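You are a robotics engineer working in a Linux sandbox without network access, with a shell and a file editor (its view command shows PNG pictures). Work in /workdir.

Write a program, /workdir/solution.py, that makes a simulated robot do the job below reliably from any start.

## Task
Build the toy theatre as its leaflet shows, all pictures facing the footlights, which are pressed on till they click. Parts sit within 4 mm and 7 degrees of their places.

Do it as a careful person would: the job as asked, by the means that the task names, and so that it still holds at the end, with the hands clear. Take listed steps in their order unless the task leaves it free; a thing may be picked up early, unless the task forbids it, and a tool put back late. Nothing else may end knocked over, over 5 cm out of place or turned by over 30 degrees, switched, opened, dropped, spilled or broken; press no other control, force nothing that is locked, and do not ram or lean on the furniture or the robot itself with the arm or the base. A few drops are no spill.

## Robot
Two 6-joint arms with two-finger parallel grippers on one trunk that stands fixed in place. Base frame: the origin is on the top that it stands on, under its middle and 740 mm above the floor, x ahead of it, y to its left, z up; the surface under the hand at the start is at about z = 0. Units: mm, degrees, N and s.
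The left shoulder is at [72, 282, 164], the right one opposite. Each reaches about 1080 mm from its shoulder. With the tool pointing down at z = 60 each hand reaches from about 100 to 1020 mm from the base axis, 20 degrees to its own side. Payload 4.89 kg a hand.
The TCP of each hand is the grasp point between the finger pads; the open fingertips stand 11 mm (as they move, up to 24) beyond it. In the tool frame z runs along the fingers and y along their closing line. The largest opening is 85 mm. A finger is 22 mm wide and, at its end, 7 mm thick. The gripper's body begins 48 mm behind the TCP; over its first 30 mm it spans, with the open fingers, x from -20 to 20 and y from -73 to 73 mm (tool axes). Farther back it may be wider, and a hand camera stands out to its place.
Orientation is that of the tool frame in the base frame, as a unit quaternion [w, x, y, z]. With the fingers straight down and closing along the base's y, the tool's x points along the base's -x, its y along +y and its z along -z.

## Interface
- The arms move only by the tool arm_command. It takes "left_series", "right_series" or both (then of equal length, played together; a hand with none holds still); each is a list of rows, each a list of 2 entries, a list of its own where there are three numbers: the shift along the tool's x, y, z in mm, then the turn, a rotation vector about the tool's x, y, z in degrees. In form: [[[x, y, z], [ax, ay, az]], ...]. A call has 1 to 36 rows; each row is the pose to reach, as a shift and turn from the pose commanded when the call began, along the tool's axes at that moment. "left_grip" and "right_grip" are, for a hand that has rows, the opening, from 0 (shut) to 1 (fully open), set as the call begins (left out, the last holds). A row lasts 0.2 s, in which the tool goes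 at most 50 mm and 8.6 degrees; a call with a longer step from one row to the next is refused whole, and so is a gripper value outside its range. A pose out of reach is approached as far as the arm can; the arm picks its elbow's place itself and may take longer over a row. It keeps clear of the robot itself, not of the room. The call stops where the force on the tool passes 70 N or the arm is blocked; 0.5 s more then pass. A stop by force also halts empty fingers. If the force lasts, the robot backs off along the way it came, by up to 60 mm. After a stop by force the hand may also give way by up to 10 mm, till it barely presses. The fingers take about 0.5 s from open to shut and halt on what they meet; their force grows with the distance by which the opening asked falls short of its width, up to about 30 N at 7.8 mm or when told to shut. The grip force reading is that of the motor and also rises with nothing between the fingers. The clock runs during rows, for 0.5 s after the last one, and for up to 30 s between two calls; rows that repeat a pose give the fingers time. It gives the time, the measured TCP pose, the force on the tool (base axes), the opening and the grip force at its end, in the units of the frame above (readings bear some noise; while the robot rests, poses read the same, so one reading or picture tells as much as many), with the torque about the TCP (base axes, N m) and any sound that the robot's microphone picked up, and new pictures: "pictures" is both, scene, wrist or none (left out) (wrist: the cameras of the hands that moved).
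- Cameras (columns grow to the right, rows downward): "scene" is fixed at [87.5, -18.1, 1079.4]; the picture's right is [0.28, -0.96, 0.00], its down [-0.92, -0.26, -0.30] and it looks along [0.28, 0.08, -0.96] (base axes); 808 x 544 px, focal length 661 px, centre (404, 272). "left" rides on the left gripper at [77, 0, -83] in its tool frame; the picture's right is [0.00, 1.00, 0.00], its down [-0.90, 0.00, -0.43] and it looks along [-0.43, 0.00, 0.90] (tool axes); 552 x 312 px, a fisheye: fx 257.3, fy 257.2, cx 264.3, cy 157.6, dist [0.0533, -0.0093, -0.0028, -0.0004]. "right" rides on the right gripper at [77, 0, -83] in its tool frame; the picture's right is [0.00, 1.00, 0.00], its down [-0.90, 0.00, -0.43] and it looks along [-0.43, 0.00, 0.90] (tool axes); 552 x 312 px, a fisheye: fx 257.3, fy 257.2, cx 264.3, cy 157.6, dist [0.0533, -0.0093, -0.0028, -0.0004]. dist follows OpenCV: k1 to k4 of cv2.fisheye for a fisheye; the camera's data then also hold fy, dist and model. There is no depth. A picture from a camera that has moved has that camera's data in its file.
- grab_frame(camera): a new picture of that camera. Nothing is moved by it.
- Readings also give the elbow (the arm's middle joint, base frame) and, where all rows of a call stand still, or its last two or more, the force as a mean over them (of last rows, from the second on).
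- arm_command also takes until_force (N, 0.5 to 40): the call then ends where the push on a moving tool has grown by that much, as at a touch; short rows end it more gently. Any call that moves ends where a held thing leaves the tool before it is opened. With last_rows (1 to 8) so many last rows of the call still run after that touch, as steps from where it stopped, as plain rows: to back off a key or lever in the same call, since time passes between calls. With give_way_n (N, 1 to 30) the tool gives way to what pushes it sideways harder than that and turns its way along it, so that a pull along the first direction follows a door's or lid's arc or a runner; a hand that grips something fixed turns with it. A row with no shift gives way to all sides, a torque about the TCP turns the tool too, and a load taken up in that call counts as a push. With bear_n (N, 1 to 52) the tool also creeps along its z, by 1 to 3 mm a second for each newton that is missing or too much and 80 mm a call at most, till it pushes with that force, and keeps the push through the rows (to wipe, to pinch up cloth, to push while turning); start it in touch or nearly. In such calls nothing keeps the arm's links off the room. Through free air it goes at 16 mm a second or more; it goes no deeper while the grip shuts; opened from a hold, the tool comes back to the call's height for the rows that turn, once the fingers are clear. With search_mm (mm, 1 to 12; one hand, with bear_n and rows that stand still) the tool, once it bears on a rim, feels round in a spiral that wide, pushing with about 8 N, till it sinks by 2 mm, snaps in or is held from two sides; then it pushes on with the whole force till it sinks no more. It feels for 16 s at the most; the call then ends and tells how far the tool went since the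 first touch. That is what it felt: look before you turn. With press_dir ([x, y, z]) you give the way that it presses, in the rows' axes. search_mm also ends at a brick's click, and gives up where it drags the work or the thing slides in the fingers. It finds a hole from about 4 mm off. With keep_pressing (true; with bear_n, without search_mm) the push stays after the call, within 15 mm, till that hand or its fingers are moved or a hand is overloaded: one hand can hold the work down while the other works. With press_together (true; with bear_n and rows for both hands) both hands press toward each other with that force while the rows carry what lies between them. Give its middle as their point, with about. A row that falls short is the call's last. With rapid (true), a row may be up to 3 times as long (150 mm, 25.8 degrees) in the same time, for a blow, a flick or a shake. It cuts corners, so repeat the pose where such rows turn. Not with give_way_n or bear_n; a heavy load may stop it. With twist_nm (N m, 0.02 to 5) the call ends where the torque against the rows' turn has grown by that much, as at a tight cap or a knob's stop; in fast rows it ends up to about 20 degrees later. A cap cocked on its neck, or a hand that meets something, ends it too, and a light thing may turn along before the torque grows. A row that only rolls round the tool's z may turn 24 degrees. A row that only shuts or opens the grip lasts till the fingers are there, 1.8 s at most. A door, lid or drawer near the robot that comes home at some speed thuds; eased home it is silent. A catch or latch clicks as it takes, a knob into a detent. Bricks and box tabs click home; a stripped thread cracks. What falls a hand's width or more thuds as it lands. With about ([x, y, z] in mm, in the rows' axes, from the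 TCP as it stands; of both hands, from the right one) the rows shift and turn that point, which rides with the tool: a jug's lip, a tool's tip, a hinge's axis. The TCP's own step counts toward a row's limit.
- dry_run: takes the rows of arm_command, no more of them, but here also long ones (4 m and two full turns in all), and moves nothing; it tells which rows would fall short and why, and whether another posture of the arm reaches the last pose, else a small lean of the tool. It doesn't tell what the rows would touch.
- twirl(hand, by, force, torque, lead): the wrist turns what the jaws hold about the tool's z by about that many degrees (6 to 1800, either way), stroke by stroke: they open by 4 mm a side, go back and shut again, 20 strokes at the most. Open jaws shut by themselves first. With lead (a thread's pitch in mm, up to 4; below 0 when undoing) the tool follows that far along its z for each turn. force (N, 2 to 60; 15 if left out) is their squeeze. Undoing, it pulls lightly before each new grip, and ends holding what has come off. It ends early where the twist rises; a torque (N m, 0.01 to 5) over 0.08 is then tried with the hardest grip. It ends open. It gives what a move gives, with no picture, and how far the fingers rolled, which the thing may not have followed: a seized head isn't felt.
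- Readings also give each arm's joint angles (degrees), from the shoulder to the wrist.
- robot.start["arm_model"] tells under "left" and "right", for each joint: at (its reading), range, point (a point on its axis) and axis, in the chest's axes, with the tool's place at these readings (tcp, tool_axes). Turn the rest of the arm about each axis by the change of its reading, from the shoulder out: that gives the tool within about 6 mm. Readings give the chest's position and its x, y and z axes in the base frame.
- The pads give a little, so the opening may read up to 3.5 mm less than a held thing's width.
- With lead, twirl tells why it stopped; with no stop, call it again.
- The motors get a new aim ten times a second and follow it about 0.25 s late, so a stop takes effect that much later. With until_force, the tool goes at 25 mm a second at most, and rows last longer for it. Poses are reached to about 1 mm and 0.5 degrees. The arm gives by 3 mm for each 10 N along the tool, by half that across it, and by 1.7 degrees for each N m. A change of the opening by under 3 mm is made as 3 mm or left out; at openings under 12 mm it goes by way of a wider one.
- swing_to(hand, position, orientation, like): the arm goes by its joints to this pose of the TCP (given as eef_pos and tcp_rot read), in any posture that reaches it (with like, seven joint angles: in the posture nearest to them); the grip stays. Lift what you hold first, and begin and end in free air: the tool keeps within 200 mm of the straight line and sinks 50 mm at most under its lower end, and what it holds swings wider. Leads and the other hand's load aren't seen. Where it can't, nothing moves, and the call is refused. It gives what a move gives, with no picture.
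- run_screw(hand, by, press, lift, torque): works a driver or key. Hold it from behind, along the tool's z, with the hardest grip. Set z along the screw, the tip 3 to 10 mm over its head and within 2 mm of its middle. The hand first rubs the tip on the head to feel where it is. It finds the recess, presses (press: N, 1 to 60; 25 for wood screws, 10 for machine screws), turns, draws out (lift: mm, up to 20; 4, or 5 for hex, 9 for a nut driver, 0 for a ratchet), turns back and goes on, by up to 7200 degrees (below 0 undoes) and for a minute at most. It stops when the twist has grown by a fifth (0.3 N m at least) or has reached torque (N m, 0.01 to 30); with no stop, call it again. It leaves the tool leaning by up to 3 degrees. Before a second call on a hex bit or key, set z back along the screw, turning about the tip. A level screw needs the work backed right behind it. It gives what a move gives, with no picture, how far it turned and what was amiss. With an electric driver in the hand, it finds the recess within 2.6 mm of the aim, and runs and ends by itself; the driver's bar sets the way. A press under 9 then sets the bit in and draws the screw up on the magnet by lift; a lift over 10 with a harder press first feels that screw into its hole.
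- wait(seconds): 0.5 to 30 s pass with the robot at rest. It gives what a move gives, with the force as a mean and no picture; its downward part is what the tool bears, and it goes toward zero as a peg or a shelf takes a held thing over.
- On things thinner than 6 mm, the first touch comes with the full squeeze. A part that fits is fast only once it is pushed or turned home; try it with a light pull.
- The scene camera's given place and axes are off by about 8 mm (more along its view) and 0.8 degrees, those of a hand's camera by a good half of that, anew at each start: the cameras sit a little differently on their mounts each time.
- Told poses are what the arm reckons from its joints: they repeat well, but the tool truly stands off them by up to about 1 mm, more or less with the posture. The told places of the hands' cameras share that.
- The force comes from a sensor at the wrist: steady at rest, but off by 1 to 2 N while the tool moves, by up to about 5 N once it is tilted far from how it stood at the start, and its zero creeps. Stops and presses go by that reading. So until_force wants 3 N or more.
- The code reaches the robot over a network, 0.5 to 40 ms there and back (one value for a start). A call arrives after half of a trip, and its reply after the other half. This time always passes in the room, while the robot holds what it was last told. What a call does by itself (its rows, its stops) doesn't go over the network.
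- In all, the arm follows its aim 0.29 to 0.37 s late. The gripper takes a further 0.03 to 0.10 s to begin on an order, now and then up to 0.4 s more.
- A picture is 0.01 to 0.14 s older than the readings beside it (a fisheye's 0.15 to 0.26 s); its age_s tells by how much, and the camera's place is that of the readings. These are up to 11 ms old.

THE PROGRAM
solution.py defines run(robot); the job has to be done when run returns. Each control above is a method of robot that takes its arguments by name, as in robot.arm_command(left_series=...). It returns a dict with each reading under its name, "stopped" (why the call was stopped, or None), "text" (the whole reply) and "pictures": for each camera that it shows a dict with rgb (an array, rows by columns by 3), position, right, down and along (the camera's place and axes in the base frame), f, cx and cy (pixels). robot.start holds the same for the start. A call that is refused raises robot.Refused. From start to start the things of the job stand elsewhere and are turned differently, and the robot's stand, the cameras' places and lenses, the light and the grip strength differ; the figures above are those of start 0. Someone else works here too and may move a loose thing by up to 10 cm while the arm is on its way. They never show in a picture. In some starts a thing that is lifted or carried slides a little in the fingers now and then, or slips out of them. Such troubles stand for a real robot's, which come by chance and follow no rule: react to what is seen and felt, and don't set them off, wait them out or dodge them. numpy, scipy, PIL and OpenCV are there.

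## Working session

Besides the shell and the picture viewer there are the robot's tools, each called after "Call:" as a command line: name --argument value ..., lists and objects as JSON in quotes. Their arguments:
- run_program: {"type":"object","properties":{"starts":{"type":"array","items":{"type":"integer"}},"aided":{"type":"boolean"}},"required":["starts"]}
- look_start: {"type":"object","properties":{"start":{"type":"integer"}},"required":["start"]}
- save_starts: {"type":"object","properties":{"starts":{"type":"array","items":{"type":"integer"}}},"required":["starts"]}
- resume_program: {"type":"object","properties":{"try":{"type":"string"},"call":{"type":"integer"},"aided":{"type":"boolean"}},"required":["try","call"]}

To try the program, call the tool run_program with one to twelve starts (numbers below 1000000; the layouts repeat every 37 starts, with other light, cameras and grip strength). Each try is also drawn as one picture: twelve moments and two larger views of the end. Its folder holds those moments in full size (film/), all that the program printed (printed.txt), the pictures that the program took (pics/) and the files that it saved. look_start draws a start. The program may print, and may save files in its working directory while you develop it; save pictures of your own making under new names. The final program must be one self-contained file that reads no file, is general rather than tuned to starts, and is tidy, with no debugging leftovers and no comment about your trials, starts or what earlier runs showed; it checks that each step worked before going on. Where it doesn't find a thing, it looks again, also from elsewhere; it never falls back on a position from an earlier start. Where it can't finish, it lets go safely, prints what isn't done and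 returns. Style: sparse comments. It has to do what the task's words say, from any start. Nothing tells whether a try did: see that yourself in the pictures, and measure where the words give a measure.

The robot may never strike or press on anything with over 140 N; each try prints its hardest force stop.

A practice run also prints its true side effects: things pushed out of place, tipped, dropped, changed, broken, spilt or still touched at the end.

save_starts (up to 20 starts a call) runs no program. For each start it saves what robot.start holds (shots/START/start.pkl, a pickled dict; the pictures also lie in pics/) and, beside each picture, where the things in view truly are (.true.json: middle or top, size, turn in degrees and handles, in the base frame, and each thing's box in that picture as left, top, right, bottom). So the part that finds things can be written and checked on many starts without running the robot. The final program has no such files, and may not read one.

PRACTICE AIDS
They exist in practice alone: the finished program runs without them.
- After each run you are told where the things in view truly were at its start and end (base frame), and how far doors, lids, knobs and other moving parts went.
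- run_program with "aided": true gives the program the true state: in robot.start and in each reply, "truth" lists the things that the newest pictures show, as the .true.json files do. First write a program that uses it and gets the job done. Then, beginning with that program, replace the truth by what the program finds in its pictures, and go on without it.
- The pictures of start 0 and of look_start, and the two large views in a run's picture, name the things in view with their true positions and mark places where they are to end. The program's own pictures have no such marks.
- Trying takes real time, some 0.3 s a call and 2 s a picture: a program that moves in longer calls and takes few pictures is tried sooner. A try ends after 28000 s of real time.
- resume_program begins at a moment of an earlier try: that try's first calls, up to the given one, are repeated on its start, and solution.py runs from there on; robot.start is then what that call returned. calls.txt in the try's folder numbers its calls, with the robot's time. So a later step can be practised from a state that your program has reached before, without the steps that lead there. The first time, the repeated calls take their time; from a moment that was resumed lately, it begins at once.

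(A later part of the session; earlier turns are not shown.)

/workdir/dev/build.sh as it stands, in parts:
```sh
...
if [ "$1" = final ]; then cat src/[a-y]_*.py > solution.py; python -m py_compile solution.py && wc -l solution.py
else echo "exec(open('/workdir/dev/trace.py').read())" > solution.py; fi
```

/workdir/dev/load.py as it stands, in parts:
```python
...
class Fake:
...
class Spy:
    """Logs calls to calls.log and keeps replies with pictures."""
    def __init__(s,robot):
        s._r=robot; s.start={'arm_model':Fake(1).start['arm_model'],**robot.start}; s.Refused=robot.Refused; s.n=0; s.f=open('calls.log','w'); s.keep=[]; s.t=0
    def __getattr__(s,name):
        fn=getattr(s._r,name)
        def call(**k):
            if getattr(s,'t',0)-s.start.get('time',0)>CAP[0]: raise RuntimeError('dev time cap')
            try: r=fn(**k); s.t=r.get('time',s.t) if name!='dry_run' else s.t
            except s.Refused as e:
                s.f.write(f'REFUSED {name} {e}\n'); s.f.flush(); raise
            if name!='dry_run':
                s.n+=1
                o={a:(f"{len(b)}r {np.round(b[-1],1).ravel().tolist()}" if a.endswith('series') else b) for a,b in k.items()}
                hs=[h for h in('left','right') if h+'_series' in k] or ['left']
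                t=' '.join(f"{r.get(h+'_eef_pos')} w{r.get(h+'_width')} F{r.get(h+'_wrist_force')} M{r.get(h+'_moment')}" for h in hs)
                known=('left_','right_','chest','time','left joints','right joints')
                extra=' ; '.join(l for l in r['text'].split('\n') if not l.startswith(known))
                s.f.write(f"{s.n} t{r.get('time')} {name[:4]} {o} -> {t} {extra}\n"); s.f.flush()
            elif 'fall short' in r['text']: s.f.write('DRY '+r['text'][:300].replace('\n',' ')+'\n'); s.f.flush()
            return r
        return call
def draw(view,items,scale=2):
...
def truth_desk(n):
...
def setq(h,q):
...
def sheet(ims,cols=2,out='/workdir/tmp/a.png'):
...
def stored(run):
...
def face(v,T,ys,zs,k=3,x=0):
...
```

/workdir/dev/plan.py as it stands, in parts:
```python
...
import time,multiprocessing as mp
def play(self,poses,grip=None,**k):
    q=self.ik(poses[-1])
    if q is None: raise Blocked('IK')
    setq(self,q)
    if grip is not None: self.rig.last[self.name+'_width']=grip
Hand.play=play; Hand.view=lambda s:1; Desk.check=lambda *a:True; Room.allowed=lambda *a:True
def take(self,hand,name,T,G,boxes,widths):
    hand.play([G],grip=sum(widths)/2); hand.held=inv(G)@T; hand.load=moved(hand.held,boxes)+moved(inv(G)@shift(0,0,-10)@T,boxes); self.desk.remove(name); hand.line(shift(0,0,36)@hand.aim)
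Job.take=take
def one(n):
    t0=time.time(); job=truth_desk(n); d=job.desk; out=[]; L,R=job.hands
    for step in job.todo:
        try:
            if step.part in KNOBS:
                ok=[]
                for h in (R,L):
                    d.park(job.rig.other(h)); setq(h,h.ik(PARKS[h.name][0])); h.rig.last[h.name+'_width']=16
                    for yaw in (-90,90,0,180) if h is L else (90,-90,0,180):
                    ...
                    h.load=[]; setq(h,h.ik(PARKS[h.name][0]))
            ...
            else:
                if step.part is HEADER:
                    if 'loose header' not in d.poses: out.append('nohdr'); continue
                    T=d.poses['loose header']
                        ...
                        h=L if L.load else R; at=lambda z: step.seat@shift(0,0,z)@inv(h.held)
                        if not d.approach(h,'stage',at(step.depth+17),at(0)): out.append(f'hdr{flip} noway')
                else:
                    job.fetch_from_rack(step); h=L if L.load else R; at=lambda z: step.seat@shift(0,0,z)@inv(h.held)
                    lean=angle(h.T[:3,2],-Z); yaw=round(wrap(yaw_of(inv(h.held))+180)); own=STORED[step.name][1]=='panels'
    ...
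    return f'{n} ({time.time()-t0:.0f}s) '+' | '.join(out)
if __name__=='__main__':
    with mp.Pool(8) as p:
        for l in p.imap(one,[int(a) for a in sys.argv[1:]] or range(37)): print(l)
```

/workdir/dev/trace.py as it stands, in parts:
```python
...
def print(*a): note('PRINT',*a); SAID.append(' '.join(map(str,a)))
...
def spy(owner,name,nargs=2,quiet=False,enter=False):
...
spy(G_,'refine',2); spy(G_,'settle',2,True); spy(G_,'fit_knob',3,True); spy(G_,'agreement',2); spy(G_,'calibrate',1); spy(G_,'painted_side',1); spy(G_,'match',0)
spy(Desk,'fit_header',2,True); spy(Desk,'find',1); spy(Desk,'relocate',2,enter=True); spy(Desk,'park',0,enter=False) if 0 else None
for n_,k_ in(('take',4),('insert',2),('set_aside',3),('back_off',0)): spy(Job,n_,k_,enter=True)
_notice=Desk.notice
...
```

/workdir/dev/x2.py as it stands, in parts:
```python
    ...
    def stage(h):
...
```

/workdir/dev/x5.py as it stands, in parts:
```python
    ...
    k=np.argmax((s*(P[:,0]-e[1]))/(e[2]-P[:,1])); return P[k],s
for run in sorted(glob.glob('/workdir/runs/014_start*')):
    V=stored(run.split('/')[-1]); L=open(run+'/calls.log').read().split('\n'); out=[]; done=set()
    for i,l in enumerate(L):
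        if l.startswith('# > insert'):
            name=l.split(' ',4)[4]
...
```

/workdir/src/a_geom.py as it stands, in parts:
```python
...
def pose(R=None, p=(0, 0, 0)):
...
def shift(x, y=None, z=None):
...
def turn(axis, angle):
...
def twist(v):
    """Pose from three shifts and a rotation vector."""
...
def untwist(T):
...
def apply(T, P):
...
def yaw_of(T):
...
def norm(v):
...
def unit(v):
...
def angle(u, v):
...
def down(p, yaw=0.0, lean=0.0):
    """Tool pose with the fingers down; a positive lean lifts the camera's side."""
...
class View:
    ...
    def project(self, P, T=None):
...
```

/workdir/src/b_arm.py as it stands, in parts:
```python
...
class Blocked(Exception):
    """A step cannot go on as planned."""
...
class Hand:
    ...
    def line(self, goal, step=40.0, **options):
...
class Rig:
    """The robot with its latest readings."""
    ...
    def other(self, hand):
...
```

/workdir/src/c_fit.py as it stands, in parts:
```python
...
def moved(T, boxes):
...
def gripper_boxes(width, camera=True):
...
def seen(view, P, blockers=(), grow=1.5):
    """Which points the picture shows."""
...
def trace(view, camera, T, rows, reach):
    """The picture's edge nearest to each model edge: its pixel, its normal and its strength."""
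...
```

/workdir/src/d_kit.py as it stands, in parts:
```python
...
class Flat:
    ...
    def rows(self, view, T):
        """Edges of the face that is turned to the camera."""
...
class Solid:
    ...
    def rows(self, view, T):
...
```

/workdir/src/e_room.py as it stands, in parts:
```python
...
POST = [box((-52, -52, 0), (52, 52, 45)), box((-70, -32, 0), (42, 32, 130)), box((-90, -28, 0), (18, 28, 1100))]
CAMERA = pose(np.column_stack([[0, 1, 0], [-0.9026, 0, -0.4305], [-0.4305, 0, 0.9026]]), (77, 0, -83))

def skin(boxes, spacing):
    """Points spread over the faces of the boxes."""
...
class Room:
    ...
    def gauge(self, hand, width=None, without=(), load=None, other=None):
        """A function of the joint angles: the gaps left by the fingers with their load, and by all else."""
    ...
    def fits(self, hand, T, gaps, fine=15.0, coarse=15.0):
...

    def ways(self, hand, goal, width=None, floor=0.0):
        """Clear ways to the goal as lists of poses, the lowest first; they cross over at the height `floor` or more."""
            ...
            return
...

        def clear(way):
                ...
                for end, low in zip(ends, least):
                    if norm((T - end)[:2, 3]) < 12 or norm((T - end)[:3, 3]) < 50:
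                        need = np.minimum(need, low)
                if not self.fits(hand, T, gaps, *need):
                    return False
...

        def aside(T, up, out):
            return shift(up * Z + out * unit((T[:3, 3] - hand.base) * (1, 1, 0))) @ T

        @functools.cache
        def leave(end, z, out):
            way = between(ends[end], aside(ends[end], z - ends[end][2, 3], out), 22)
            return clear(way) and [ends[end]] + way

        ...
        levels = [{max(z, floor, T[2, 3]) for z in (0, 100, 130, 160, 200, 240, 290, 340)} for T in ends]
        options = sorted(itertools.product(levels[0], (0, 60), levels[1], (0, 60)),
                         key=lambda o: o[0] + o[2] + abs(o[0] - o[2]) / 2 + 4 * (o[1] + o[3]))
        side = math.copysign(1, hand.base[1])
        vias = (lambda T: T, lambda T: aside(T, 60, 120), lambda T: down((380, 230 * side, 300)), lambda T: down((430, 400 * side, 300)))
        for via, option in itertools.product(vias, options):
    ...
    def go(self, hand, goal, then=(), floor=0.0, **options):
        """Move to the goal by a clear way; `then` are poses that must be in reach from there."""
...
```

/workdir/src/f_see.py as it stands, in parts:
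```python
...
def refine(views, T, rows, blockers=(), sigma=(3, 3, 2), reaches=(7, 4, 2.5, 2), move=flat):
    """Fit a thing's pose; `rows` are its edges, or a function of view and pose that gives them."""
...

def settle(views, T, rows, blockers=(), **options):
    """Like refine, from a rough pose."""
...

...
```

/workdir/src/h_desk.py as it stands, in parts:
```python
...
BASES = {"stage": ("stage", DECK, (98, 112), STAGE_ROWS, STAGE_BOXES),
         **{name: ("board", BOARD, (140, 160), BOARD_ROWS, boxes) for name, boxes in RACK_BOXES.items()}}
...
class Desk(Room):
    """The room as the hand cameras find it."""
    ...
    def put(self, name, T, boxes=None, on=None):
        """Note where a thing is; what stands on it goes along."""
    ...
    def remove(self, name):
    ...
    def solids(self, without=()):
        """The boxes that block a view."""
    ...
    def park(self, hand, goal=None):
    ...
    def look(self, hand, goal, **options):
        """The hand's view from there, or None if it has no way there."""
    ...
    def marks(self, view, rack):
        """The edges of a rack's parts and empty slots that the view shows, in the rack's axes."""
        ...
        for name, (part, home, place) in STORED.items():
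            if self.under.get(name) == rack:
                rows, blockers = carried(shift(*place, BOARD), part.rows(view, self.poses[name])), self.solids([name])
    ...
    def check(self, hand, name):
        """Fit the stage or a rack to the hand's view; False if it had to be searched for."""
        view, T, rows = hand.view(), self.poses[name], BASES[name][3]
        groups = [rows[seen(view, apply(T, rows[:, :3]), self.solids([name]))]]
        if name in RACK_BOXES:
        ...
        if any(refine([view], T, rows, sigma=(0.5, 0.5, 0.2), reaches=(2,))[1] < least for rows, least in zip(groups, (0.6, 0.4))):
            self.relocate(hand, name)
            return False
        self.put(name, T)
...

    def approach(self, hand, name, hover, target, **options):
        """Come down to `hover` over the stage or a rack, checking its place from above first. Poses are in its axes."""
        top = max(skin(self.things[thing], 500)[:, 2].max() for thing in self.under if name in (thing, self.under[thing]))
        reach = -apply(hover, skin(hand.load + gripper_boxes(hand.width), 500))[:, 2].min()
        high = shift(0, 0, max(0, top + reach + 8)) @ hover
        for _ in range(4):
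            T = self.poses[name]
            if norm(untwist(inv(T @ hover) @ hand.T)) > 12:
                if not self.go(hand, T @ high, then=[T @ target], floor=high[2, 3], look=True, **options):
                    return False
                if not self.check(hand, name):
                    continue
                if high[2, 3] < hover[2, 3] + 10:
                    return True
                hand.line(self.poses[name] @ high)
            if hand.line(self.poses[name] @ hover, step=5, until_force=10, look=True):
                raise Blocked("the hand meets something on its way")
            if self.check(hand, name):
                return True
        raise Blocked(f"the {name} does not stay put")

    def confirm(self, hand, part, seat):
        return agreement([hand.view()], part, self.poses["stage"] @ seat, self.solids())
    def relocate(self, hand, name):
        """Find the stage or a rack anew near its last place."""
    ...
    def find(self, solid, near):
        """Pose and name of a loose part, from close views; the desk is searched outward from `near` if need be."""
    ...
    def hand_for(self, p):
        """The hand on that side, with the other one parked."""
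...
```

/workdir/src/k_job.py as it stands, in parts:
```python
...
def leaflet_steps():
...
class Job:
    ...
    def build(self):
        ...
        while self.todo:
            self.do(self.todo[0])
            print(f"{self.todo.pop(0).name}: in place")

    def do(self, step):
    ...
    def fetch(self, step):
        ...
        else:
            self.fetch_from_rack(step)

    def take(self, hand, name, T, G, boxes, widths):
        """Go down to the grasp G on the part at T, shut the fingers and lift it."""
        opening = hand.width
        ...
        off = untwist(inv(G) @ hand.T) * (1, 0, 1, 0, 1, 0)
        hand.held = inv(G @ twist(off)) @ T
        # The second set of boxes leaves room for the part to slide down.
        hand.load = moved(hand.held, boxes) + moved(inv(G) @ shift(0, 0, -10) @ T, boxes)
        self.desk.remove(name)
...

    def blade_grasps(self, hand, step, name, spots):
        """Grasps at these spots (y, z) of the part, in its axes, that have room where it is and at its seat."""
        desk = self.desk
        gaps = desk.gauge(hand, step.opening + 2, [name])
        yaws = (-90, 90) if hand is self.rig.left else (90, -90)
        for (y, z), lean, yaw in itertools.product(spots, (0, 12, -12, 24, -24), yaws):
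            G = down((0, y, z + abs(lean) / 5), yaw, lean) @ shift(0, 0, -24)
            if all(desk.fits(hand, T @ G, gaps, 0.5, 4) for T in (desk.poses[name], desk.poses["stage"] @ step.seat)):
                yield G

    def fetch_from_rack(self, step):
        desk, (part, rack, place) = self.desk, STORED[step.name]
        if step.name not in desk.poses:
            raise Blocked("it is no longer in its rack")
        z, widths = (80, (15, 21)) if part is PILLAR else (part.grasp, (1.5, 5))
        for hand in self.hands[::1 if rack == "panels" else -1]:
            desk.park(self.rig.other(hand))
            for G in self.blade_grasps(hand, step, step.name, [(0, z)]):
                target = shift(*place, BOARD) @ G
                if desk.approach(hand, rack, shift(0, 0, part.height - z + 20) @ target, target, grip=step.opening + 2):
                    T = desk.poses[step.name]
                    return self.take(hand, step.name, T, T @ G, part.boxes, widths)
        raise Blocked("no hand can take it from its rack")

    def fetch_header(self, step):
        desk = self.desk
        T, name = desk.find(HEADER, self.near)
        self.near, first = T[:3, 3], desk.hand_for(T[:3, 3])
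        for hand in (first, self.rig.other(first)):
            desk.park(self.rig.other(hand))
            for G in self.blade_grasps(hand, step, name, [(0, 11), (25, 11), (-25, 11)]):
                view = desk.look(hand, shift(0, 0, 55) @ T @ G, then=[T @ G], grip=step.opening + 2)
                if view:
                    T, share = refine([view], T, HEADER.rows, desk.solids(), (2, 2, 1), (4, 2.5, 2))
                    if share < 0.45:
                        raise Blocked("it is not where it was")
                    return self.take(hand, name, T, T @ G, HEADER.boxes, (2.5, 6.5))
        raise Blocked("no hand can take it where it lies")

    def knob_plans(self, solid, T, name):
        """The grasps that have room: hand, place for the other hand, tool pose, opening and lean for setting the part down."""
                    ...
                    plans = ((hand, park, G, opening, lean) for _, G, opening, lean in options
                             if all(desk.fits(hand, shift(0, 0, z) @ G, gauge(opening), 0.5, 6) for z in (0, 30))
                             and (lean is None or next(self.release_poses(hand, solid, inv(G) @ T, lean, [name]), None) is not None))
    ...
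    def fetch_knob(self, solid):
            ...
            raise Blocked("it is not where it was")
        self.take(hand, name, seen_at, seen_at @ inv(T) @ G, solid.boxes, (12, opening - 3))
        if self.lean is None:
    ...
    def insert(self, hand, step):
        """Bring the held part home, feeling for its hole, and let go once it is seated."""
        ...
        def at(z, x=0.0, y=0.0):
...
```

```bash
cd /workdir; cat > dev/x8.py <<'E'
exec(open('/workdir/dev/plan.py').read().split("if __name__")[0])
for n in (1,16,0):
  job=truth_desk(n); d=job.desk; L,R=job.hands
  for step in job.todo[2:13]:
    part,rack,place=STORED[step.name]; h=L if rack=='panels' else R; z=80 if part is PILLAR else part.grasp
    gaps=d.gauge(h,step.opening+2,[step.name]); G=down((0,0,z+24),-90 if h is L else 90)
    print(n,step.name,[np.round(gaps(h.ik(T@G)),1) for T in (d.poses[step.name],d.poses['stage']@step.seat)],end=' ; ')
    t=shift(*place,9)@G; print(d.approach(h,rack,shift(0,0,part.height-z+20)@t,t,grip=16),h.T[2,3].round()); setq(h,h.ik(PARKS[h.name][0]))
    d.remove(step.name); d.put(step.name,d.poses['stage']@step.seat,step.part.boxes,'stage')
E
python dev/x8.py
```

```text
1 waves [array([ 2. , 34.5]), array([ 3. , 43.2])] ; True 89.0
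1 whale [array([ 3.5, 12.5]), array([ 0.5, 25.5])] ; True 109.0
1 boat [array([10.5,  5. ]), array([ 0.5, 27.4])] ; True 123.0
1 houses [array([ 7.5, 18.8]), array([8.5, 8.7])] ; True 117.0
1 lighthouse [array([39.5, 38.9]), array([ 0.5, 33.5])] ; True 151.0
1 hills [array([27.5, 13.2]), array([22.5, 25.7])] ; True 143.0
1 clock tower [array([47.5, 62.9]), array([ 0.5, 15.5])] ; True 155.0
1 fir tree [array([43.5, 20. ]), array([ 0.5, 11.5])] ; True 153.0
1 sky [array([63.5, 88.1]), array([ 0.5, 23.7])] ; True 171.0
1 pillar 1 [array([32.3, 19.1]), array([32.9, 58.4])] ; True 189.0
1 pillar 2 [array([66.6, 53.8]), array([40.7, 37.8])] ; True 189.0
16 waves [array([ 2. , 34.5]), array([ 3. , 43.2])] ; True 89.0
16 whale [array([ 3.5, 12.5]), array([ 0.5, 25.5])] ; True 109.0
16 boat [array([10.5,  5. ]), array([ 0.5, 27.4])] ; True 123.0
16 houses [array([ 7.5, 18.8]), array([8.5, 8.7])] ; True 117.0
16 lighthouse [array([39.5, 38.9]), array([ 0.5, 33.5])] ; True 151.0
16 hills [array([27.5, 13.2]), array([22.5, 25.7])] ; True 143.0
16 clock tower [array([47.5, 62.9]), array([ 0.5, 15.5])] ; True 155.0
16 fir tree [array([43.5, 20. ]), array([ 0.5, 11.5])] ; True 153.0
16 sky [array([63.5, 88.1]), array([ 0.5, 23.7])] ; True 171.0
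16 pillar 1 [array([32.3, 19.1]), array([32.9, 58.4])] ; True 189.0
16 pillar 2 [array([66.6, 43.4]), array([40.7, 37.8])] ; True 189.0
0 waves [array([ 2. , 19.4]), array([ 3. , 43.2])] ; True 89.0
0 whale [array([ 3.5, 12.5]), array([ 0.5, 25.5])] ; True 109.0
0 boat [array([10.5,  5. ]), array([ 0.5, 27.4])] ; True 123.0
0 houses [array([ 7.5, 18.8]), array([8.5, 8.7])] ; True 117.0
0 lighthouse [array([39.5, 38.9]), array([ 0.5, 33.5])] ; True 151.0
0 hills [array([27.5, 13.2]), array([22.5, 25.7])] ; True 143.0
0 clock tower [array([47.5, 62.9]), array([ 0.5, 15.5])] ; True 155.0
0 fir tree [array([43.5, 20. ]), array([ 0.5, 11.5])] ; True 153.0
0 sky [array([63.5, 99. ]), array([ 0.5, 23.7])] ; True 171.0
0 pillar 1 [array([32.3, 18.9]), array([32.9, 25.6])] ; True 189.0
0 pillar 2 [array([66.6, 19.9]), array([40.7, 37.8])] ; True 189.0
```

```bash
cd /workdir; sed -i 's/desk.fits(hand, T @ G, gaps, 0.5, 4) for T/desk.fits(hand, T @ G, gaps, 0, 3) for T/' src/k_job.py; sed -i 's/mp.Pool(8)/mp.Pool(2)/' dev/plan.py; OMP_NUM_THREADS=1 timeout 560 python dev/plan.py | grep -v ") $"
```

```text
0 (8s) hdr180 noway | hdr0 noway
4 (5s) hdr180 no hand can take it where it lies | hdr0 no hand can take it where it lies
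15 (7s) hdr180 noway | hdr0 noway
18 (6s) waves:l-90/24 | pillar 1: no hand can take it from its rack | pillar 2 NOWAY | finial 1:l-90
24 (6s) hdr180 noway | hdr0 noway
29 (8s) waves:l-90/24 | pillar 1: no hand can take it from its rack
```

```bash
cd /workdir; cat > dev/x8.py <<'E'
exec(open('/workdir/dev/plan.py').read().split("if __name__")[0])
def upto(n,k):
    job=truth_desk(n); d=job.desk
    for s in job.todo[:k]: d.remove(s.name); d.put(s.name,d.poses['stage']@s.seat,s.part.boxes,'stage')
    return job,d,job.todo[k]
def g(h,gaps,T):
    q=h.ik(T); return 'x' if q is None else '%.0f/%.0f'%gaps(q)
if __name__=='__main__':
  for n,k in((18,11),(18,12),(29,11),(28,11)):
    job,d,step=upto(n,k); print(n,step.name,d.poses[step.name][:2,3].round(),(d.poses['stage']@step.seat)[:2,3].round())
    for h in job.hands:
        gaps=d.gauge(h,34,[step.name])
        for yaw in(90,-90,0,180): print('  ',h.name,yaw,[g(h,gaps,T@down((0,0,80),yaw,lean)@shift(0,0,-24)@shift(0,0,-up)) for lean in(0,24,-24) for T,up in((d.poses[step.name],0),(d.poses['stage']@step.seat,0),(d.poses['stage']@step.seat,110))])
  for n in (0,24,4):
    job,d,step=upto(n,13); T=d.poses['loose header']; print(n,T[:3,3].round(),round(yaw_of(T)),round(angle(T[:3,2],Z)))
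    for h in job.hands:
        gaps=d.gauge(h,18,['loose header'])
        for yaw in(90,-90): print('  ',h.name,yaw,[g(h,gaps,P@down((0,0,11+abs(lean)/5),yaw,lean)@shift(0,0,-24)) for lean in(0,12,-12,24,-24) for P in(T,d.poses['stage']@step.seat)])
E
python dev/x8.py | tr -d "',"
```

```text
18 pillar 1 [ 304. -327.] [145. 191.]
   left 90 [32/-32 33/58 125/104 32/2 35/-63 x 32/-64 31/46 109/62]
   left -90 [32/-32 33/57 125/79 32/-64 31/46 109/58 32/2 35/-63 x]
   left 0 [51/-32 38/30 126/88 36/-60 37/45 96/107 52/10 41/23 142/70]
   left 180 [51/-32 38/61 126/105 52/10 41/23 142/68 36/-60 37/30 96/107]
   right 90 [32/19 33/-24 125/7 32/19 35/-56 134/-34 32/-2 31/8 109/31]
   right -90 [32/19 33/-36 125/6 32/-2 31/-9 109/31 32/19 35/-55 134/-33]
   right 0 [51/39 38/-41 126/-11 36/24 37/-9 96/31 x 41/-55 142/-49]
   right 180 [51/39 38/-39 126/0 x 41/-59 142/-49 x 37/-6 96/33]
18 pillar 2 [ 374. -326.] [131.  -4.]
   left 90 [67/-43 41/38 84/41 62/-39 40/31 88/69 x 42/21 83/26]
   left -90 [67/-43 41/38 84/41 x 42/21 83/26 62/-39 40/31 88/69]
   left 0 [67/-43 47/14 101/14 62/-57 43/42 80/105 62/-4 51/-45 41/-66]
   left 180 [67/-43 47/41 101/41 62/-4 51/-45 41/-66 62/-57 43/30 80/112]
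   right 90 [67/35 41/38 84/8 62/47 40/31 88/41 62/-25 42/15 83/-93]
   right -90 [67/35 41/38 84/8 62/-25 42/15 83/-93 62/59 40/31 88/41]
   right 0 [67/35 47/14 101/8 62/31 43/42 80/63 62/16 51/-45 41/-66]
   right 180 [67/35 47/45 101/8 62/16 51/-45 41/-66 x 43/30 80/63]
29 pillar 1 [ 355. -294.] [229. 243.]
   left 90 [32/-54 33/58 125/97 32/-11 35/-23 134/-10 32/-59 31/46 109/77]
   left -90 [32/-54 33/58 125/95 32/-59 31/38 109/39 32/-11 35/-21 134/-11]
   left 0 [51/-54 38/26 126/85 36/-55 37/45 96/94 52/12 x 142/5]
   left 180 [51/-54 x x 52/12 x 142/66 36/-55 x x]
   right 90 [32/19 33/-4 125/37 32/19 35/-4 134/-16 32/-38 31/1 109/44]
   right -90 [32/19 33/-4 125/37 32/-38 31/4 109/44 32/19 35/-1 134/-16]
   right 0 [51/22 38/-38 126/14 36/23 37/17 96/50 52/15 41/-59 142/-49]
   right 180 [x 38/23 126/46 x 41/-22 142/-29 x 37/30 96/50]
28 pillar 1 [ 318. -436.] [164.  85.]
   left 90 [32/-54 33/58 125/98 32/-23 35/40 134/92 x 31/46 109/50]
   left -90 [32/-54 33/58 125/81 x 31/46 109/50 32/-23 35/40 134/74]
   left 0 [51/-54 38/59 126/59 x 37/45 96/119 52/-36 41/22 82/13]
   left 180 [51/-54 38/61 126/104 52/-36 41/22 82/13 x 37/30 96/112]
   right 90 [32/19 33/48 125/48 32/19 35/28 134/31 32/19 31/46 109/90]
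   right -90 [32/19 33/19 125/48 32/19 31/46 109/90 32/19 35/-22 134/9]
   right 0 [51/48 38/48 126/48 36/24 37/45 96/117 52/-80 41/-37 82/-64]
   right 180 [51/42 38/48 126/48 52/-80 41/-37 82/-64 36/18 37/30 96/112]
0 [224. -16.   7.] 87 4
   left 90 [17/13 66/86 17/23 66/79 18/0 70/73 18/17 66/72 19/2 71/55]
   left -90 [17/13 66/78 18/0 70/60 17/23 66/73 19/2 71/44 18/17 66/55]
   right 90 [17/13 66/78 17/23 66/67 18/0 70/73 18/23 66/58 19/2 71/55]
   right -90 [17/13 66/86 18/0 70/79 17/23 66/73 19/2 71/72 18/23 66/55]
24 [ 230. -308.    8.] -86 4
   left 90 [12/-15 66/86 12/13 66/79 16/-28 70/73 13/15 66/72 18/-39 71/55]
   left -90 [12/11 66/79 16/10 70/68 12/16 66/73 18/-39 71/61 13/15 66/55]
   right 90 [x 66/78 12/-3 66/61 x 70/73 13/23 66/47 x 71/55]
   right -90 [x 66/86 x 70/79 12/26 66/73 x 71/72 x 66/55]
4 [ 679. -203.    0.] -8 0
   left 90 [11/-10 66/86 11/-13 66/79 11/-8 70/73 11/-22 66/72 x 71/55]
   left -90 [11/-10 66/79 11/-8 70/60 11/-13 66/73 x 71/45 11/-22 66/55]
   right 90 [11/-10 66/77 11/-13 66/65 11/-8 70/73 11/-22 66/55 11/-5 71/55]
   right -90 [11/-10 66/86 11/-8 70/79 11/-13 66/73 11/-5 71/72 11/-22 66/55]
```

```bash
cd /workdir; cat > dev/x4.py <<'E'
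exec(open('/workdir/dev/load.py').read())
best={}
for run in ('014_start26','014_start2','014_start13','014_start33','014_start9'):
  for n,v in stored(run).items():
    for name in ('pillar 1','pillar 2'):
        if name not in v.poses: continue
        for yaw in (0,90,180,270):
            T=v.poses[name]@turn(Z,yaw); e=apply(inv(T@shift(-8.7,0,66)),v.T[:3,3]); P=apply(T,[(-12,y,z) for y in(-8,8) for z in(20,60,115)])
            if seen(v,P).all():
                s=-unit(e)[0]/norm(e)
                if s>best.get(yaw,(0,))[0]: best[yaw]=(s,face(v,T,(-20,20),(0,140),3,-8.7))
sheet([best[y][1] for y in sorted(best)],4); print({y:round(b[0]*1000,1) for y,b in best.items()})
E
rm -f tmp/a.png; python dev/x4.py
```

```text
{270: np.float64(1.7), 180: np.float64(2.2), 90: np.float64(1.6), 0: np.float64(1.4)}
```

View /workdir/tmp/a.png

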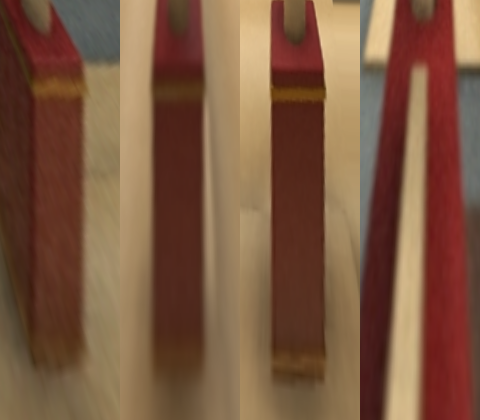

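```bash
cd /workdir; python - <<'E'
p='src/e_room.py'; s=open(p).read()
s=s.replace('''                    if norm((T - end)[:2, 3]) < 12 or norm((T - end)[:3, 3]) < 50:
                        need = np.minimum(need, low)
''','''                    gone = min(norm((T - end)[:2, 3]) - 12, norm((T - end)[:3, 3]) - 50)
                    need = np.minimum(need, low + max(gone, 0) * np.array([0.5, 0.08]))
''')
s=s.replace('''            return shift(up * Z + out * unit((T[:3, 3] - hand.base) * (1, 1, 0))) @ T
''','''            """Raised, and moved away from the shoulder (out > 0) or ahead (out < 0)."""
            return shift(up * Z + abs(out) * (X if out < 0 else unit((T[:3, 3] - hand.base) * (1, 1, 0)))) @ T
''')
s=s.replace('''levels[0], (0, 60), levels[1], (0, 60)),''','''levels[0], (0, 60, -80), levels[1], (0, 60, -80)),''').replace("4 * (o[1] + o[3]))","4 * (abs(o[1]) + abs(o[3])))")
open(p,'w').write(s)

p='src/k_job.py'; s=open(p).read()
a=s.index('    def blade_grasps(self'); b=s.index('    def knob_plans(self')
s=s[:a]+'''    def blade_grasps(self, hand, step, name, spots):
        """Grasps at these spots (y, z, roll) of the part that have room where it is and at its seat.

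        Each is the tool's pose in the part's axes before and after the fingers shut, which rights a rolled part."""
        desk = self.desk
        gaps = desk.gauge(hand, step.opening + 2, [name])
        yaws = (-90, 90) if hand is self.rig.left else (90, -90)
        for (y, z, roll), lean, yaw in itertools.product(spots, (0, 12, -12, 24, -24), yaws):
            before, after = (shift(0, y, z + abs(lean) / 5) @ turn(Y, a) @ down((0, 0, 0), yaw, lean) @ shift(0, 0, -24) for a in (roll, 0))
            if all(desk.fits(hand, G, gaps, 0, 3) for G in (desk.poses[name] @ before, desk.poses["stage"] @ step.seat @ after)):
                yield before, after

    def fetch_standing(self, step):
        """Take a panel, figure or pillar from its rack, or from the stage."""
        desk, part = self.desk, step.part
        if step.name not in desk.poses:
            raise Blocked("it is no longer in its rack")
        base = desk.under[step.name]
        z, widths = (80, (15, 21)) if part is PILLAR else (part.grasp, (1.5, 5))
        for hand in self.hands[::-1 if base == "figures" else 1]:
            desk.park(self.rig.other(hand))
            for G, _ in self.blade_grasps(hand, step, step.name, [(0, z, 0)]):
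                target = inv(desk.poses[base]) @ desk.poses[step.name] @ G
                if desk.approach(hand, base, shift(0, 0, part.height - z + 20) @ target, target, grip=step.opening + 2):
                    return self.take(hand, step.name, desk.poses[step.name] @ G, inv(G), part.boxes, widths)
        raise Blocked("no hand can take it from its rack")

    def fetch_header(self, step):
        desk = self.desk
        T, name = desk.find(HEADER, self.near)
        self.near, first = T[:3, 3], desk.hand_for(T[:3, 3])
        for hand in (first, self.rig.other(first)):
            desk.park(self.rig.other(hand))
            spots = [(y, 11 + abs(roll) / 4, roll) for roll in (0, 10, -10, 17, -17) for y in (0, 25, -25)]
            for G, after in self.blade_grasps(hand, step, name, spots):
                view = desk.look(hand, shift(0, 0, 55) @ T @ G, then=[T @ G], grip=step.opening + 2)
                if view:
                    T, share = refine([view], T, HEADER.rows, desk.solids(), (2, 2, 1), (4, 2.5, 2))
                    if share < 0.45:
                        raise Blocked("it is not where it was")
                    return self.take(hand, name, T @ G, inv(after), HEADER.boxes, (2.5, 6.5))
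        raise Blocked("no hand can take it where it lies")

'''+s[b:]
s=s.replace("self.fetch_from_rack(step)","self.fetch_standing(step)")
s=s.replace('''    def take(self, hand, name, T, G, boxes, widths):
        """Go down to the grasp G on the part at T, shut the fingers and lift it."""''','''    def take(self, hand, name, G, held, boxes, widths):
        """Go down to the grasp G, shut the fingers and lift the part, which then has the pose `held` in the tool's axes."""''')
s=s.replace('''        hand.held = inv(G @ twist(off)) @ T
''','''        hand.held = inv(twist(off)) @ held
''').replace("moved(inv(G) @ shift(0, 0, -10) @ T, boxes)","moved(shift(-10 * G[2, :3]) @ held, boxes)")
s=s.replace('''        self.take(hand, name, seen_at, seen_at @ inv(T) @ G, solid.boxes, (12, opening - 3))''','''        self.take(hand, name, seen_at @ inv(T) @ G, inv(G) @ T, solid.boxes, (12, opening - 3))''')
s=s.replace('''            self.do(self.todo[0])
            print(f"{self.todo.pop(0).name}: in place")
''','''            step = self.todo[0]
            if step.name == "pillar 1":
                self.hand_over(step, self.todo[1].seat)
            self.do(step)
            print(f"{self.todo.pop(0).name}: in place")

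    def hand_over(self, step, socket):
        """If the right arm has no room at the left socket, it stands the pillar in the right one for the left hand."""
        desk, hand = self.desk, self.rig.right
        desk.park(self.rig.left)
        if not desk.fits(hand, desk.poses["stage"] @ step.seat @ down((0, 0, 104), 90), desk.gauge(hand, step.opening), 0, 12):
            relay = copy.copy(step)
            relay.seat = socket
            self.do(relay)
''')
open(p,'w').write(s)

p='dev/plan.py'; s=open(p).read()
s=s.replace('''def take(self,hand,name,T,G,boxes,widths):
    hand.play([G],grip=sum(widths)/2); hand.held=inv(G)@T; hand.load=moved(hand.held,boxes)+moved(inv(G)@shift(0,0,-10)@T,boxes)''','''def take(self,hand,name,G,held,boxes,widths):
    hand.play([G],grip=sum(widths)/2); hand.held=held; hand.load=moved(hand.held,boxes)+moved(shift(-10*G[2,:3])@held,boxes)''')
s=s.replace("job.fetch_from_rack(step)","job.fetch_standing(step)")
s=s.replace('''    for step in job.todo:
''','''    steps=list(job.todo)
    def do(relay): steps.insert(k,relay); out.append('relay')
    job.do=do; k=-1
    while k<len(steps)-1:
        k+=1; step=steps[k]
        if step is job.todo[11] and 'relay' not in out: job.hand_over(step,job.todo[12].seat); step=steps[k]
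''')
s=s.replace("if not d.approach(h,'stage',at(step.depth+17),at(0)): out.append(f'hdr{flip} noway')","out+=[f'hdr{flip}:{h.name[0]}/{angle(h.T[:3,2],-Z):.0f}']*(angle(h.T[:3,2],-Z)>7)\n                        if not d.approach(h,'stage',at(step.depth+17),at(0)): out.append(f'hdr{flip} noway')")
open(p,'w').write(s)
E
OMP_NUM_THREADS=1 timeout 560 python dev/plan.py | grep -v ") $"
```

```text
2 (7s) hdr180:r/8 | hdr0:r/8
4 (7s) hdr180:r/10 | hdr0:r/10
5 (6s) hdr180:r/12 | hdr0:r/12
7 (6s) hdr180:r/12 | hdr0:r/12
10 (6s) hdr180:r/12 | hdr0:r/12
17 (5s) hdr180:r/9 | hdr0:r/9
18 (7s) waves:l-90/24 | relay | pillar 1:l-90/0 | pillar 2 NOWAY | hdr180:r/12 | hdr0:r/12 | finial 1:l-90
19 (6s) hdr180:r/12 | hdr0:r/12
20 (5s) hdr180:r/12 | hdr0:r/12
23 (6s) hdr180:r/8 | hdr0:r/8
24 (7s) hdr180:r/8 | hdr180 noway | hdr0:r/8 | hdr0 noway
26 (6s) hdr180:r/12 | hdr0:r/12
27 (6s) hdr180:r/8 | hdr0:r/8
28 (6s) hdr180:r/12 | hdr0:r/12
29 (9s) waves:l-90/24 | relay | pillar 1:l-90/0 | hdr180:r/12 | hdr0:r/12
30 (6s) hdr180:r/12 | hdr0:r/12
36 (7s) hdr180:r/12 | hdr0:r/12
```

```bash
cd /workdir; cat > dev/x9.py <<'E'
exec(open('/workdir/dev/x8.py').read().split("if __name__")[0].replace("plan.py').read().split(\"",  "plan.py').read().split(\"") if 0 else open('/workdir/dev/plan.py').read().split("if __name__")[0])
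def upto(n,k):
    job=truth_desk(n); d=job.desk
    for s in job.todo[:k]: d.remove(s.name); d.put(s.name,d.poses['stage']@s.seat,s.part.boxes,'stage')
    return job,d,job.todo[k]
def g(h,gaps,T):
    q=h.ik(T); return 'x' if q is None else '%.0f/%.0f'%gaps(q)
job,d,step=upto(18,12); job.fetch_standing(step); h=job.hands[1]; gaps=d.gauge(h); G=d.poses['stage']@step.seat@inv(h.held)
for dx in (0,40,80): print([g(h,gaps,shift(dx,0,z)@G) for z in (30,60,90,120,150,180,220)])
job,d,step=upto(24,13); d.find=lambda *a:(d.poses['loose header'],'loose header'); refine=lambda v,T,*a,**k:(T,1)
job.fetch_header(step); h=job.hands[1]; gaps=d.gauge(h); print(h.T.round(2),h.q.round()); A=h.T
for v in (0*X,60*unit((A[:3,3]-h.base)*(1,1,0)),80*X): print([g(h,gaps,shift(v+z*Z)@A) for z in (0,30,60,90,120,150,180,220)])
G=d.poses['stage']@step.seat@inv(h.held); print([g(h,gaps,shift(0,0,z)@G) for z in (30,60,90,120,150,180,220)],h.ik(G).round())
E
python dev/x9.py | tr -d "',"
```

```text
[7/42 25/26 48/14 65/5 76/-2 92/-6 92/-9]
[4/53 16/39 21/27 28/18 49/11 76/7 132/5]
[2/55 2/53 5/42 14/33 43/27 72/23 116/20]
[[ 9.9000e-01  7.0000e-02 -1.4000e-01  2.3240e+02]
 [ 7.0000e-02 -1.0000e+00 -1.0000e-02 -3.0783e+02]
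 [-1.4000e-01  0.0000e+00 -9.9000e-01  8.0940e+01]
 [ 0.0000e+00  0.0000e+00  0.0000e+00  1.0000e+00]] [ -6. -38. 153. 107.  91. 171.]
[26/36 56/29 86/5 116/-16 146/-26 176/-24 205/-10 245/21]
[x x x x x x x x]
[x x x x x x x x]
[2/91 32/91 62/91 92/91 122/91 222/91 222/91] [ 54.   8. 108. 107.  98. 138.]
```

```bash
cd /workdir; python - <<'E'
p='src/e_room.py'; s=open(p).read()
a=s.index('        def aside(T'); b=s.index('        @functools.cache\n        def leave')
s=s[:a]+s[b:]
s=s.replace("aside(ends[end], z","hand.aside(ends[end], z").replace("lambda T: aside(T, 60, 120)","lambda T: hand.aside(T, 60, 120)")
s=s.replace("levels[0], (0, 60, -80), levels[1], (0, 60, -80)),","levels[0], OUTS, levels[1], OUTS),")
s=s.replace('''CAMERA = pose(''','''OUTS = (0, 60, -80)
CAMERA = pose(''')
s=s.replace('''    def ways(self''','''    def way_out(self, hand, T, gaps):
        """Whether the hand can rise clear from this pose."""
        return any(all(self.fits(hand, hand.aside(shift(0, 0, 36) @ T, 100 * k, out * k), gaps, 0, 6) for k in (0, 0.5, 1)) for out in OUTS)

    def ways(self''')
open(p,'w').write(s)
p='src/b_arm.py'; s=open(p).read()
s=s.replace('''    def play(self''','''    def aside(self, T, up, out):
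        """The pose raised, and moved away from the shoulder (out > 0) or straight ahead (out < 0)."""
        return shift(up * Z + abs(out) * (X if out < 0 else unit((T[:3, 3] - self.base) * (1, 1, 0)))) @ T

    def play(self''')
open(p,'w').write(s)
p='src/k_job.py'; s=open(p).read()
s=s.replace('''            if all(desk.fits(hand, G, gaps, 0, 3) for G in (desk.poses[name] @ before, desk.poses["stage"] @ step.seat @ after)):
''','''            ends = desk.poses[name] @ before, desk.poses["stage"] @ step.seat @ after
            if all(desk.fits(hand, G, gaps, 0, 3) and desk.way_out(hand, G, gaps) for G in ends):
''')
s=s.replace('''if all(desk.fits(hand, shift(0, 0, z) @ G, gauge(opening), 0.5, 6) for z in (0, 30))''','''if desk.fits(hand, G, gauge(opening), 0.5, 6) and desk.way_out(hand, G, gauge(opening))''')
open(p,'w').write(s)
p='src/h_desk.py'; s=open(p).read()
a=s.index('    def approach(self'); b=s.index('    def confirm(self')
s=s[:a]+'''    def approach(self, hand, name, hover, target, **options):
        """Come down to `hover` over the stage or a rack, checking its place from above first. Poses are in its axes."""
        top = max(skin(self.things[thing], 500)[:, 2].max() for thing in self.under if name in (thing, self.under[thing]))
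        rise = max(0, top + 8 - apply(hover, skin(hand.load + gripper_boxes(hand.width), 500))[:, 2].min())
        for _ in range(4):
            T = self.poses[name]
            if norm(untwist(inv(T @ hover) @ hand.T)) > 12:
                goals = [shift(0, 0, k * rise) @ T @ hover for k in (1, 0.6, 0)]
                if not any(self.go(hand, goal, then=[T @ target], floor=goal[2, 3], look=True, **options) for goal in goals):
                    return False
                if not self.check(hand, name):
                    continue
                if hand.aim[2, 3] < hover[2, 3] + 10:
                    return True
                hand.line(shift(0, 0, hand.aim[2, 3] - hover[2, 3]) @ self.poses[name] @ hover)
            if hand.line(self.poses[name] @ hover, step=5, until_force=10, look=True):
                raise Blocked("the hand meets something on its way")
            if self.check(hand, name):
                return True
        raise Blocked(f"the {name} does not stay put")

'''+s[b:]
open(p,'w').write(s)
p='dev/trace.py'; s=open(p).read()
s=s.replace("spy(Desk,'find',1);","spy(Desk,'find',1); spy(Desk,'confirm',2,True);").replace("('take',4)","('take',3)")
open(p,'w').write(s)
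E
OMP_NUM_THREADS=1 timeout 560 python dev/plan.py 18 24 29 4 0 36 28| grep -v ") $"
cat > dev/x6.py <<'E'
exec(open('/workdir/dev/load.py').read())
R={}
for run in sorted(glob.glob('/workdir/runs/014_start*')):
    V=stored(run.split('/')[-1]); L=open(run+'/calls.log').read().split('\n')
    for i,l in enumerate(L):
        if l.startswith('# > take') and 'loose' not in l:
            name=l.split(' ',4)[4].split(' T(')[0]; n=next(int(x.split()[0]) for x in L[i::-1] if 'pictures' in x); w=V[n]; rack=STORED[name][1]
            for dy in (0,6,15,40):
                d=Desk(Rig(Fake(1)))
                for b in BASES: d.put(b,w.poses[b],BASES[b][4])
                for k,(p,home,pl) in STORED.items():
                    if k in w.poses and abs(w.poses[k][2,3]-9)<.5: d.put(k,w.poses[k],p.boxes,home)
                d.put(rack,d.poses[rack]@shift(0,dy,0)); T=d.poses[rack]; rows=BOARD_ROWS
                groups=[rows[seen(w,apply(T,rows[:,:3]),d.solids([rack]))],d.marks(w,rack)]
                T,_=refine([w],T,np.vstack(groups),reaches=(5,3,2,2))
                R.setdefault((name,dy),[]).append([refine([w],T,r,sigma=(.5,.5,.2),reaches=(2,))[1] for r in groups]+[abs((T-w.poses[rack])[1,3])])
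for name in STORED:
    A=np.array(R[name,0]); print(name,'min',A.min(0)[:2].round(2),'wrong max',[np.array([r for r in R[name,dy] if r[2]>3] or [[0,0,0]]).max(0)[:2].round(2) for dy in(6,15,40)])
E
python dev/x6.py | sed 's/array//g'
```

```text
18 (8s) waves:l-90/24 | relay | pillar 1:l-90/0 | hdr180:r/12 | hdr0:r/12 | finial 1:l-90
24 (10s) hdr180:r/8 | hdr180 noway | hdr0:r/8 | hdr0 noway
29 (9s) waves:l-90/24 | relay | pillar 1:l-90/0 | hdr180:r/12 | hdr0:r/12
4 (7s) hdr180:r/16 | hdr0:r/16
36 (7s) hdr180:r/12 | hdr0:r/12
28 (7s) hdr180:r/12 | hdr0:r/12
waves min [0.86 0.84] wrong max [([0.85, 0.51]), ([0.8 , 0.49]), ([0.76, 0.55])]
houses min [0.94 0.72] wrong max [([0.9 , 0.52]), ([0.89, 0.48]), ([0.7 , 0.45])]
hills min [0.87 0.77] wrong max [([0, 0]), ([0.69, 0.65]), ([0.55, 0.6 ])]
sky min [0.91 0.77] wrong max [([0, 0]), ([0.68, 0.78]), ([0.63, 0.66])]
whale min [0.78 0.79] wrong max [([0.77, 0.45]), ([0.79, 0.35]), ([0.78, 0.22])]
boat min [0.66 0.85] wrong max [([0.98, 0.34]), ([0.95, 0.25]), ([0.57, 0.13])]
lighthouse min [0.72 0.82] wrong max [([0.78, 0.74]), ([0.85, 0.73]), ([0.85, 0.6 ])]
clock tower min [0.77 0.79] wrong max [([0.69, 0.65]), ([0.82, 0.56]), ([0.84, 0.14])]
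fir tree min [0.69 0.74] wrong max [([0.77, 0.49]), ([0.69, 0.58]), ([0.56, 0.17])]
pillar 1 min [0.84 0.98] wrong max [([0.31, 0.37]), ([0.47, 0.4 ]), ([0.39, 0.46])]
pillar 2 min [0.82 0.97] wrong max [([0, 0]), ([0.54, 0.57]), ([0.51, 0.38])]
```

```bash
cd /workdir; python - <<'E'
p='src/h_desk.py'; s=open(p).read()
a=s.index('        groups = [rows[seen'); b=s.index('            self.relocate(hand, name)\n            return False')
s=s[:a]+'''        rows = np.vstack([rows[seen(view, apply(T, rows[:, :3]), self.solids([name]))], self.marks(view, name)])
        T, _ = refine([view], T, rows, reaches=(5, 3, 2, 2))
        if bears_out(view, T, rows) < 0.45:
'''+s[b:]
s=s.replace("if self.under.get(name) == rack:","if self.under.get(name) == rack == home:")
open(p,'w').write(s)
p='src/f_see.py'; s=open(p).read()
s=s.replace('''def settle(''','''def bears_out(view, T, rows):
    """The share of the edges that the view confirms, of those along y or of the others, whichever is less."""
    along = np.abs(rows[:, 4]) > 0.9
    return min(refine([view], T, rows[k], sigma=(0.3, 0.3, 0.1), reaches=(2,))[1] for k in (along, ~along))


def settle(''')
open(p,'w').write(s)
E
cat > dev/x6.py <<'E'
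exec(open('/workdir/dev/load.py').read())
R={}
for run in sorted(glob.glob('/workdir/runs/014_start*')):
    V=stored(run.split('/')[-1]); L=open(run+'/calls.log').read().split('\n'); done=set()
    for i,l in enumerate(L):
        if l.startswith('# > take') and 'loose' not in l:
            name=l.split(' ',4)[4].split(' T(')[0]; n=next(int(x.split()[0]) for x in L[i::-1] if 'pictures' in x); rack=STORED[name][1]
        elif l.startswith('# > insert') and l not in done:
            done.add(l); name='S '+l.split(' ',4)[4]; n=next((int(x.split()[0]) for x in L[i:] if 'pictures' in x)); rack='stage'
        else: continue
        w=V[n]
        for dx,dy in ((0,0),(0,10),(0,40),(22,0)):
            d=Desk(Rig(Fake(1)))
            for b in BASES: d.put(b,w.poses[b],BASES[b][4])
            for s in leaflet_steps():
                k=s.name
                if k in w.poses: d.put(k,w.poses[k],s.part.boxes,STORED[k][1] if abs(w.poses[k][2,3]-9)<.5 else 'stage')
            d.put(rack,d.poses[rack]@shift(dx,dy,0)); T=d.poses[rack]; rows=BASES[rack][3]
            rows=np.vstack([rows[seen(w,apply(T,rows[:,:3]),d.solids([rack]))],d.marks(w,rack)])
            T,_=refine([w],T,rows,reaches=(5,3,2,2))
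            R.setdefault(name,{}).setdefault((dx,dy),[]).append([bears_out(w,T,rows),norm((T-w.poses[rack])[:2,3])])
for name,r in R.items():
    print(name,'right',np.sort(np.array(r[0,0])[:,0])[:3].round(2),'wrong',[round(max([a for a,e in v if e>4.5] or [0]),2) for k,v in r.items() if k!=(0,0)])
E
python dev/x6.py | sed 's/np.float64//g'; python dev/x9.py | tr -d "'," | tail -9
```

```text
S footlight 1 right [0.81 0.84 0.85] wrong [0.22, 0.23, 0.39]
S footlight 2 right [0.95 0.97 0.98] wrong [0.24, 0.17, 0.39]
waves right [0.83 0.85 0.86] wrong [0.17, 0.28, 0.12]
S waves right [0.64 0.76 0.8 ] wrong [0.18, 0.23, 0.37]
whale right [0.76 0.79 0.82] wrong [0.34, 0.24, 0.24]
S whale right [0.95 0.97 0.97] wrong [0.15, 0.12, 0.36]
boat right [0.71 0.84 0.87] wrong [0.24, 0.13, 0.09]
S boat right [0.98 1.   1.  ] wrong [0.55, 0.31, 0.37]
houses right [0.72 0.73 0.8 ] wrong [0.42, 0.48, 0.13]
S houses right [0.92 0.92 1.  ] wrong [0.33, 0.15, 0.25]
lighthouse right [0.77 0.82 0.82] wrong [0.71, 0.52, 0.16]
S lighthouse right [0.95 0.95 0.95] wrong [0.14, 0.11, 0.31]
hills right [0.62 0.67 0.83] wrong [0.23, 0.3, 0.07]
S hills right [0.94 0.94 0.95] wrong [0.53, 0.25, 0.3]
clock tower right [0.72 0.83 0.88] wrong [0.62, 0.37, 0.2]
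S clock tower right [0.94 1.   1.  ] wrong [0.32, 0.25, 0.11]
fir tree right [0.68 0.86 0.89] wrong [0.34, 0.13, 0.1]
S fir tree right [0.92 0.96 1.  ] wrong [0.58, 0.22, 0.25]
sky right [0.57 0.66 0.77] wrong [0.29, 0.38, 0.09]
S sky right [0.96 0.96 0.98] wrong [0.29, 0.11, 0.12]
pillar 1 right [0.82 0.94 0.95] wrong [0.33, 0.36, 0.04]
S pillar 1 right [0.93 0.93 0.93] wrong [0.88, 0.65, 0.28]
pillar 2 right [0.82 0.92 0.94] wrong [0.33, 0.31, 0.11]
S pillar 2 right [0.9  0.9  0.94] wrong [0.1, 0.13, 0.13]
S header right [0. 0. 0.] wrong [0.0, 0.0, 0.0]
S finial 1 right [0.   0.93 0.96] wrong [0.96, 0.0, 0.82]
S finial 2 right [0. 0. 0.] wrong [0.0, 0.0, 0.86]
[2/55 2/53 5/42 14/33 43/27 72/23 116/20]
[[ 9.9000e-01  7.0000e-02 -1.4000e-01  2.3240e+02]
 [ 7.0000e-02 -1.0000e+00 -1.0000e-02 -3.0783e+02]
 [-1.4000e-01  0.0000e+00 -9.9000e-01  8.0940e+01]
 [ 0.0000e+00  0.0000e+00  0.0000e+00  1.0000e+00]] [ -6. -38. 153. 107.  91. 171.]
[26/36 56/29 86/5 116/-16 146/-26 176/-24 205/-10 245/21]
[x x x x x x x x]
[x x x x x x x x]
[2/91 32/91 62/91 92/91 122/91 222/91 222/91] [ 54.   8. 108. 107.  98. 138.]
```

```bash
cd /workdir; cat > dev/x4.py <<'E'
exec(open('/workdir/dev/load.py').read())
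ims=[]
for run in ('014_start2','014_start13'):
    V=stored(run); L=open(f'/workdir/runs/{run}/calls.log').read().split('\n'); done=set()
    for i,l in enumerate(L):
        if l.startswith('# > insert') and l not in done and ('header' in l or 'finial' in l):
            done.add(l); n=next((int(x.split()[0]) for x in L[i:] if 'pictures' in x)); v=V[n]; it=[]
            for s in leaflet_steps():
                if s.name in v.poses and (s.part is PILLAR or s.part is HEADER): it.append((v.project(apply(v.poses[s.name],s.part.rows(v,v.poses[s.name])[:,:3])),(0,255,255)))
            ims.append(draw(v,it,1.3))
sheet([ims[i] for i in(0,3,1,4,2,5)],2)
E
rm -f tmp/a.png; python dev/x4.py
```

```text
(no output)
```

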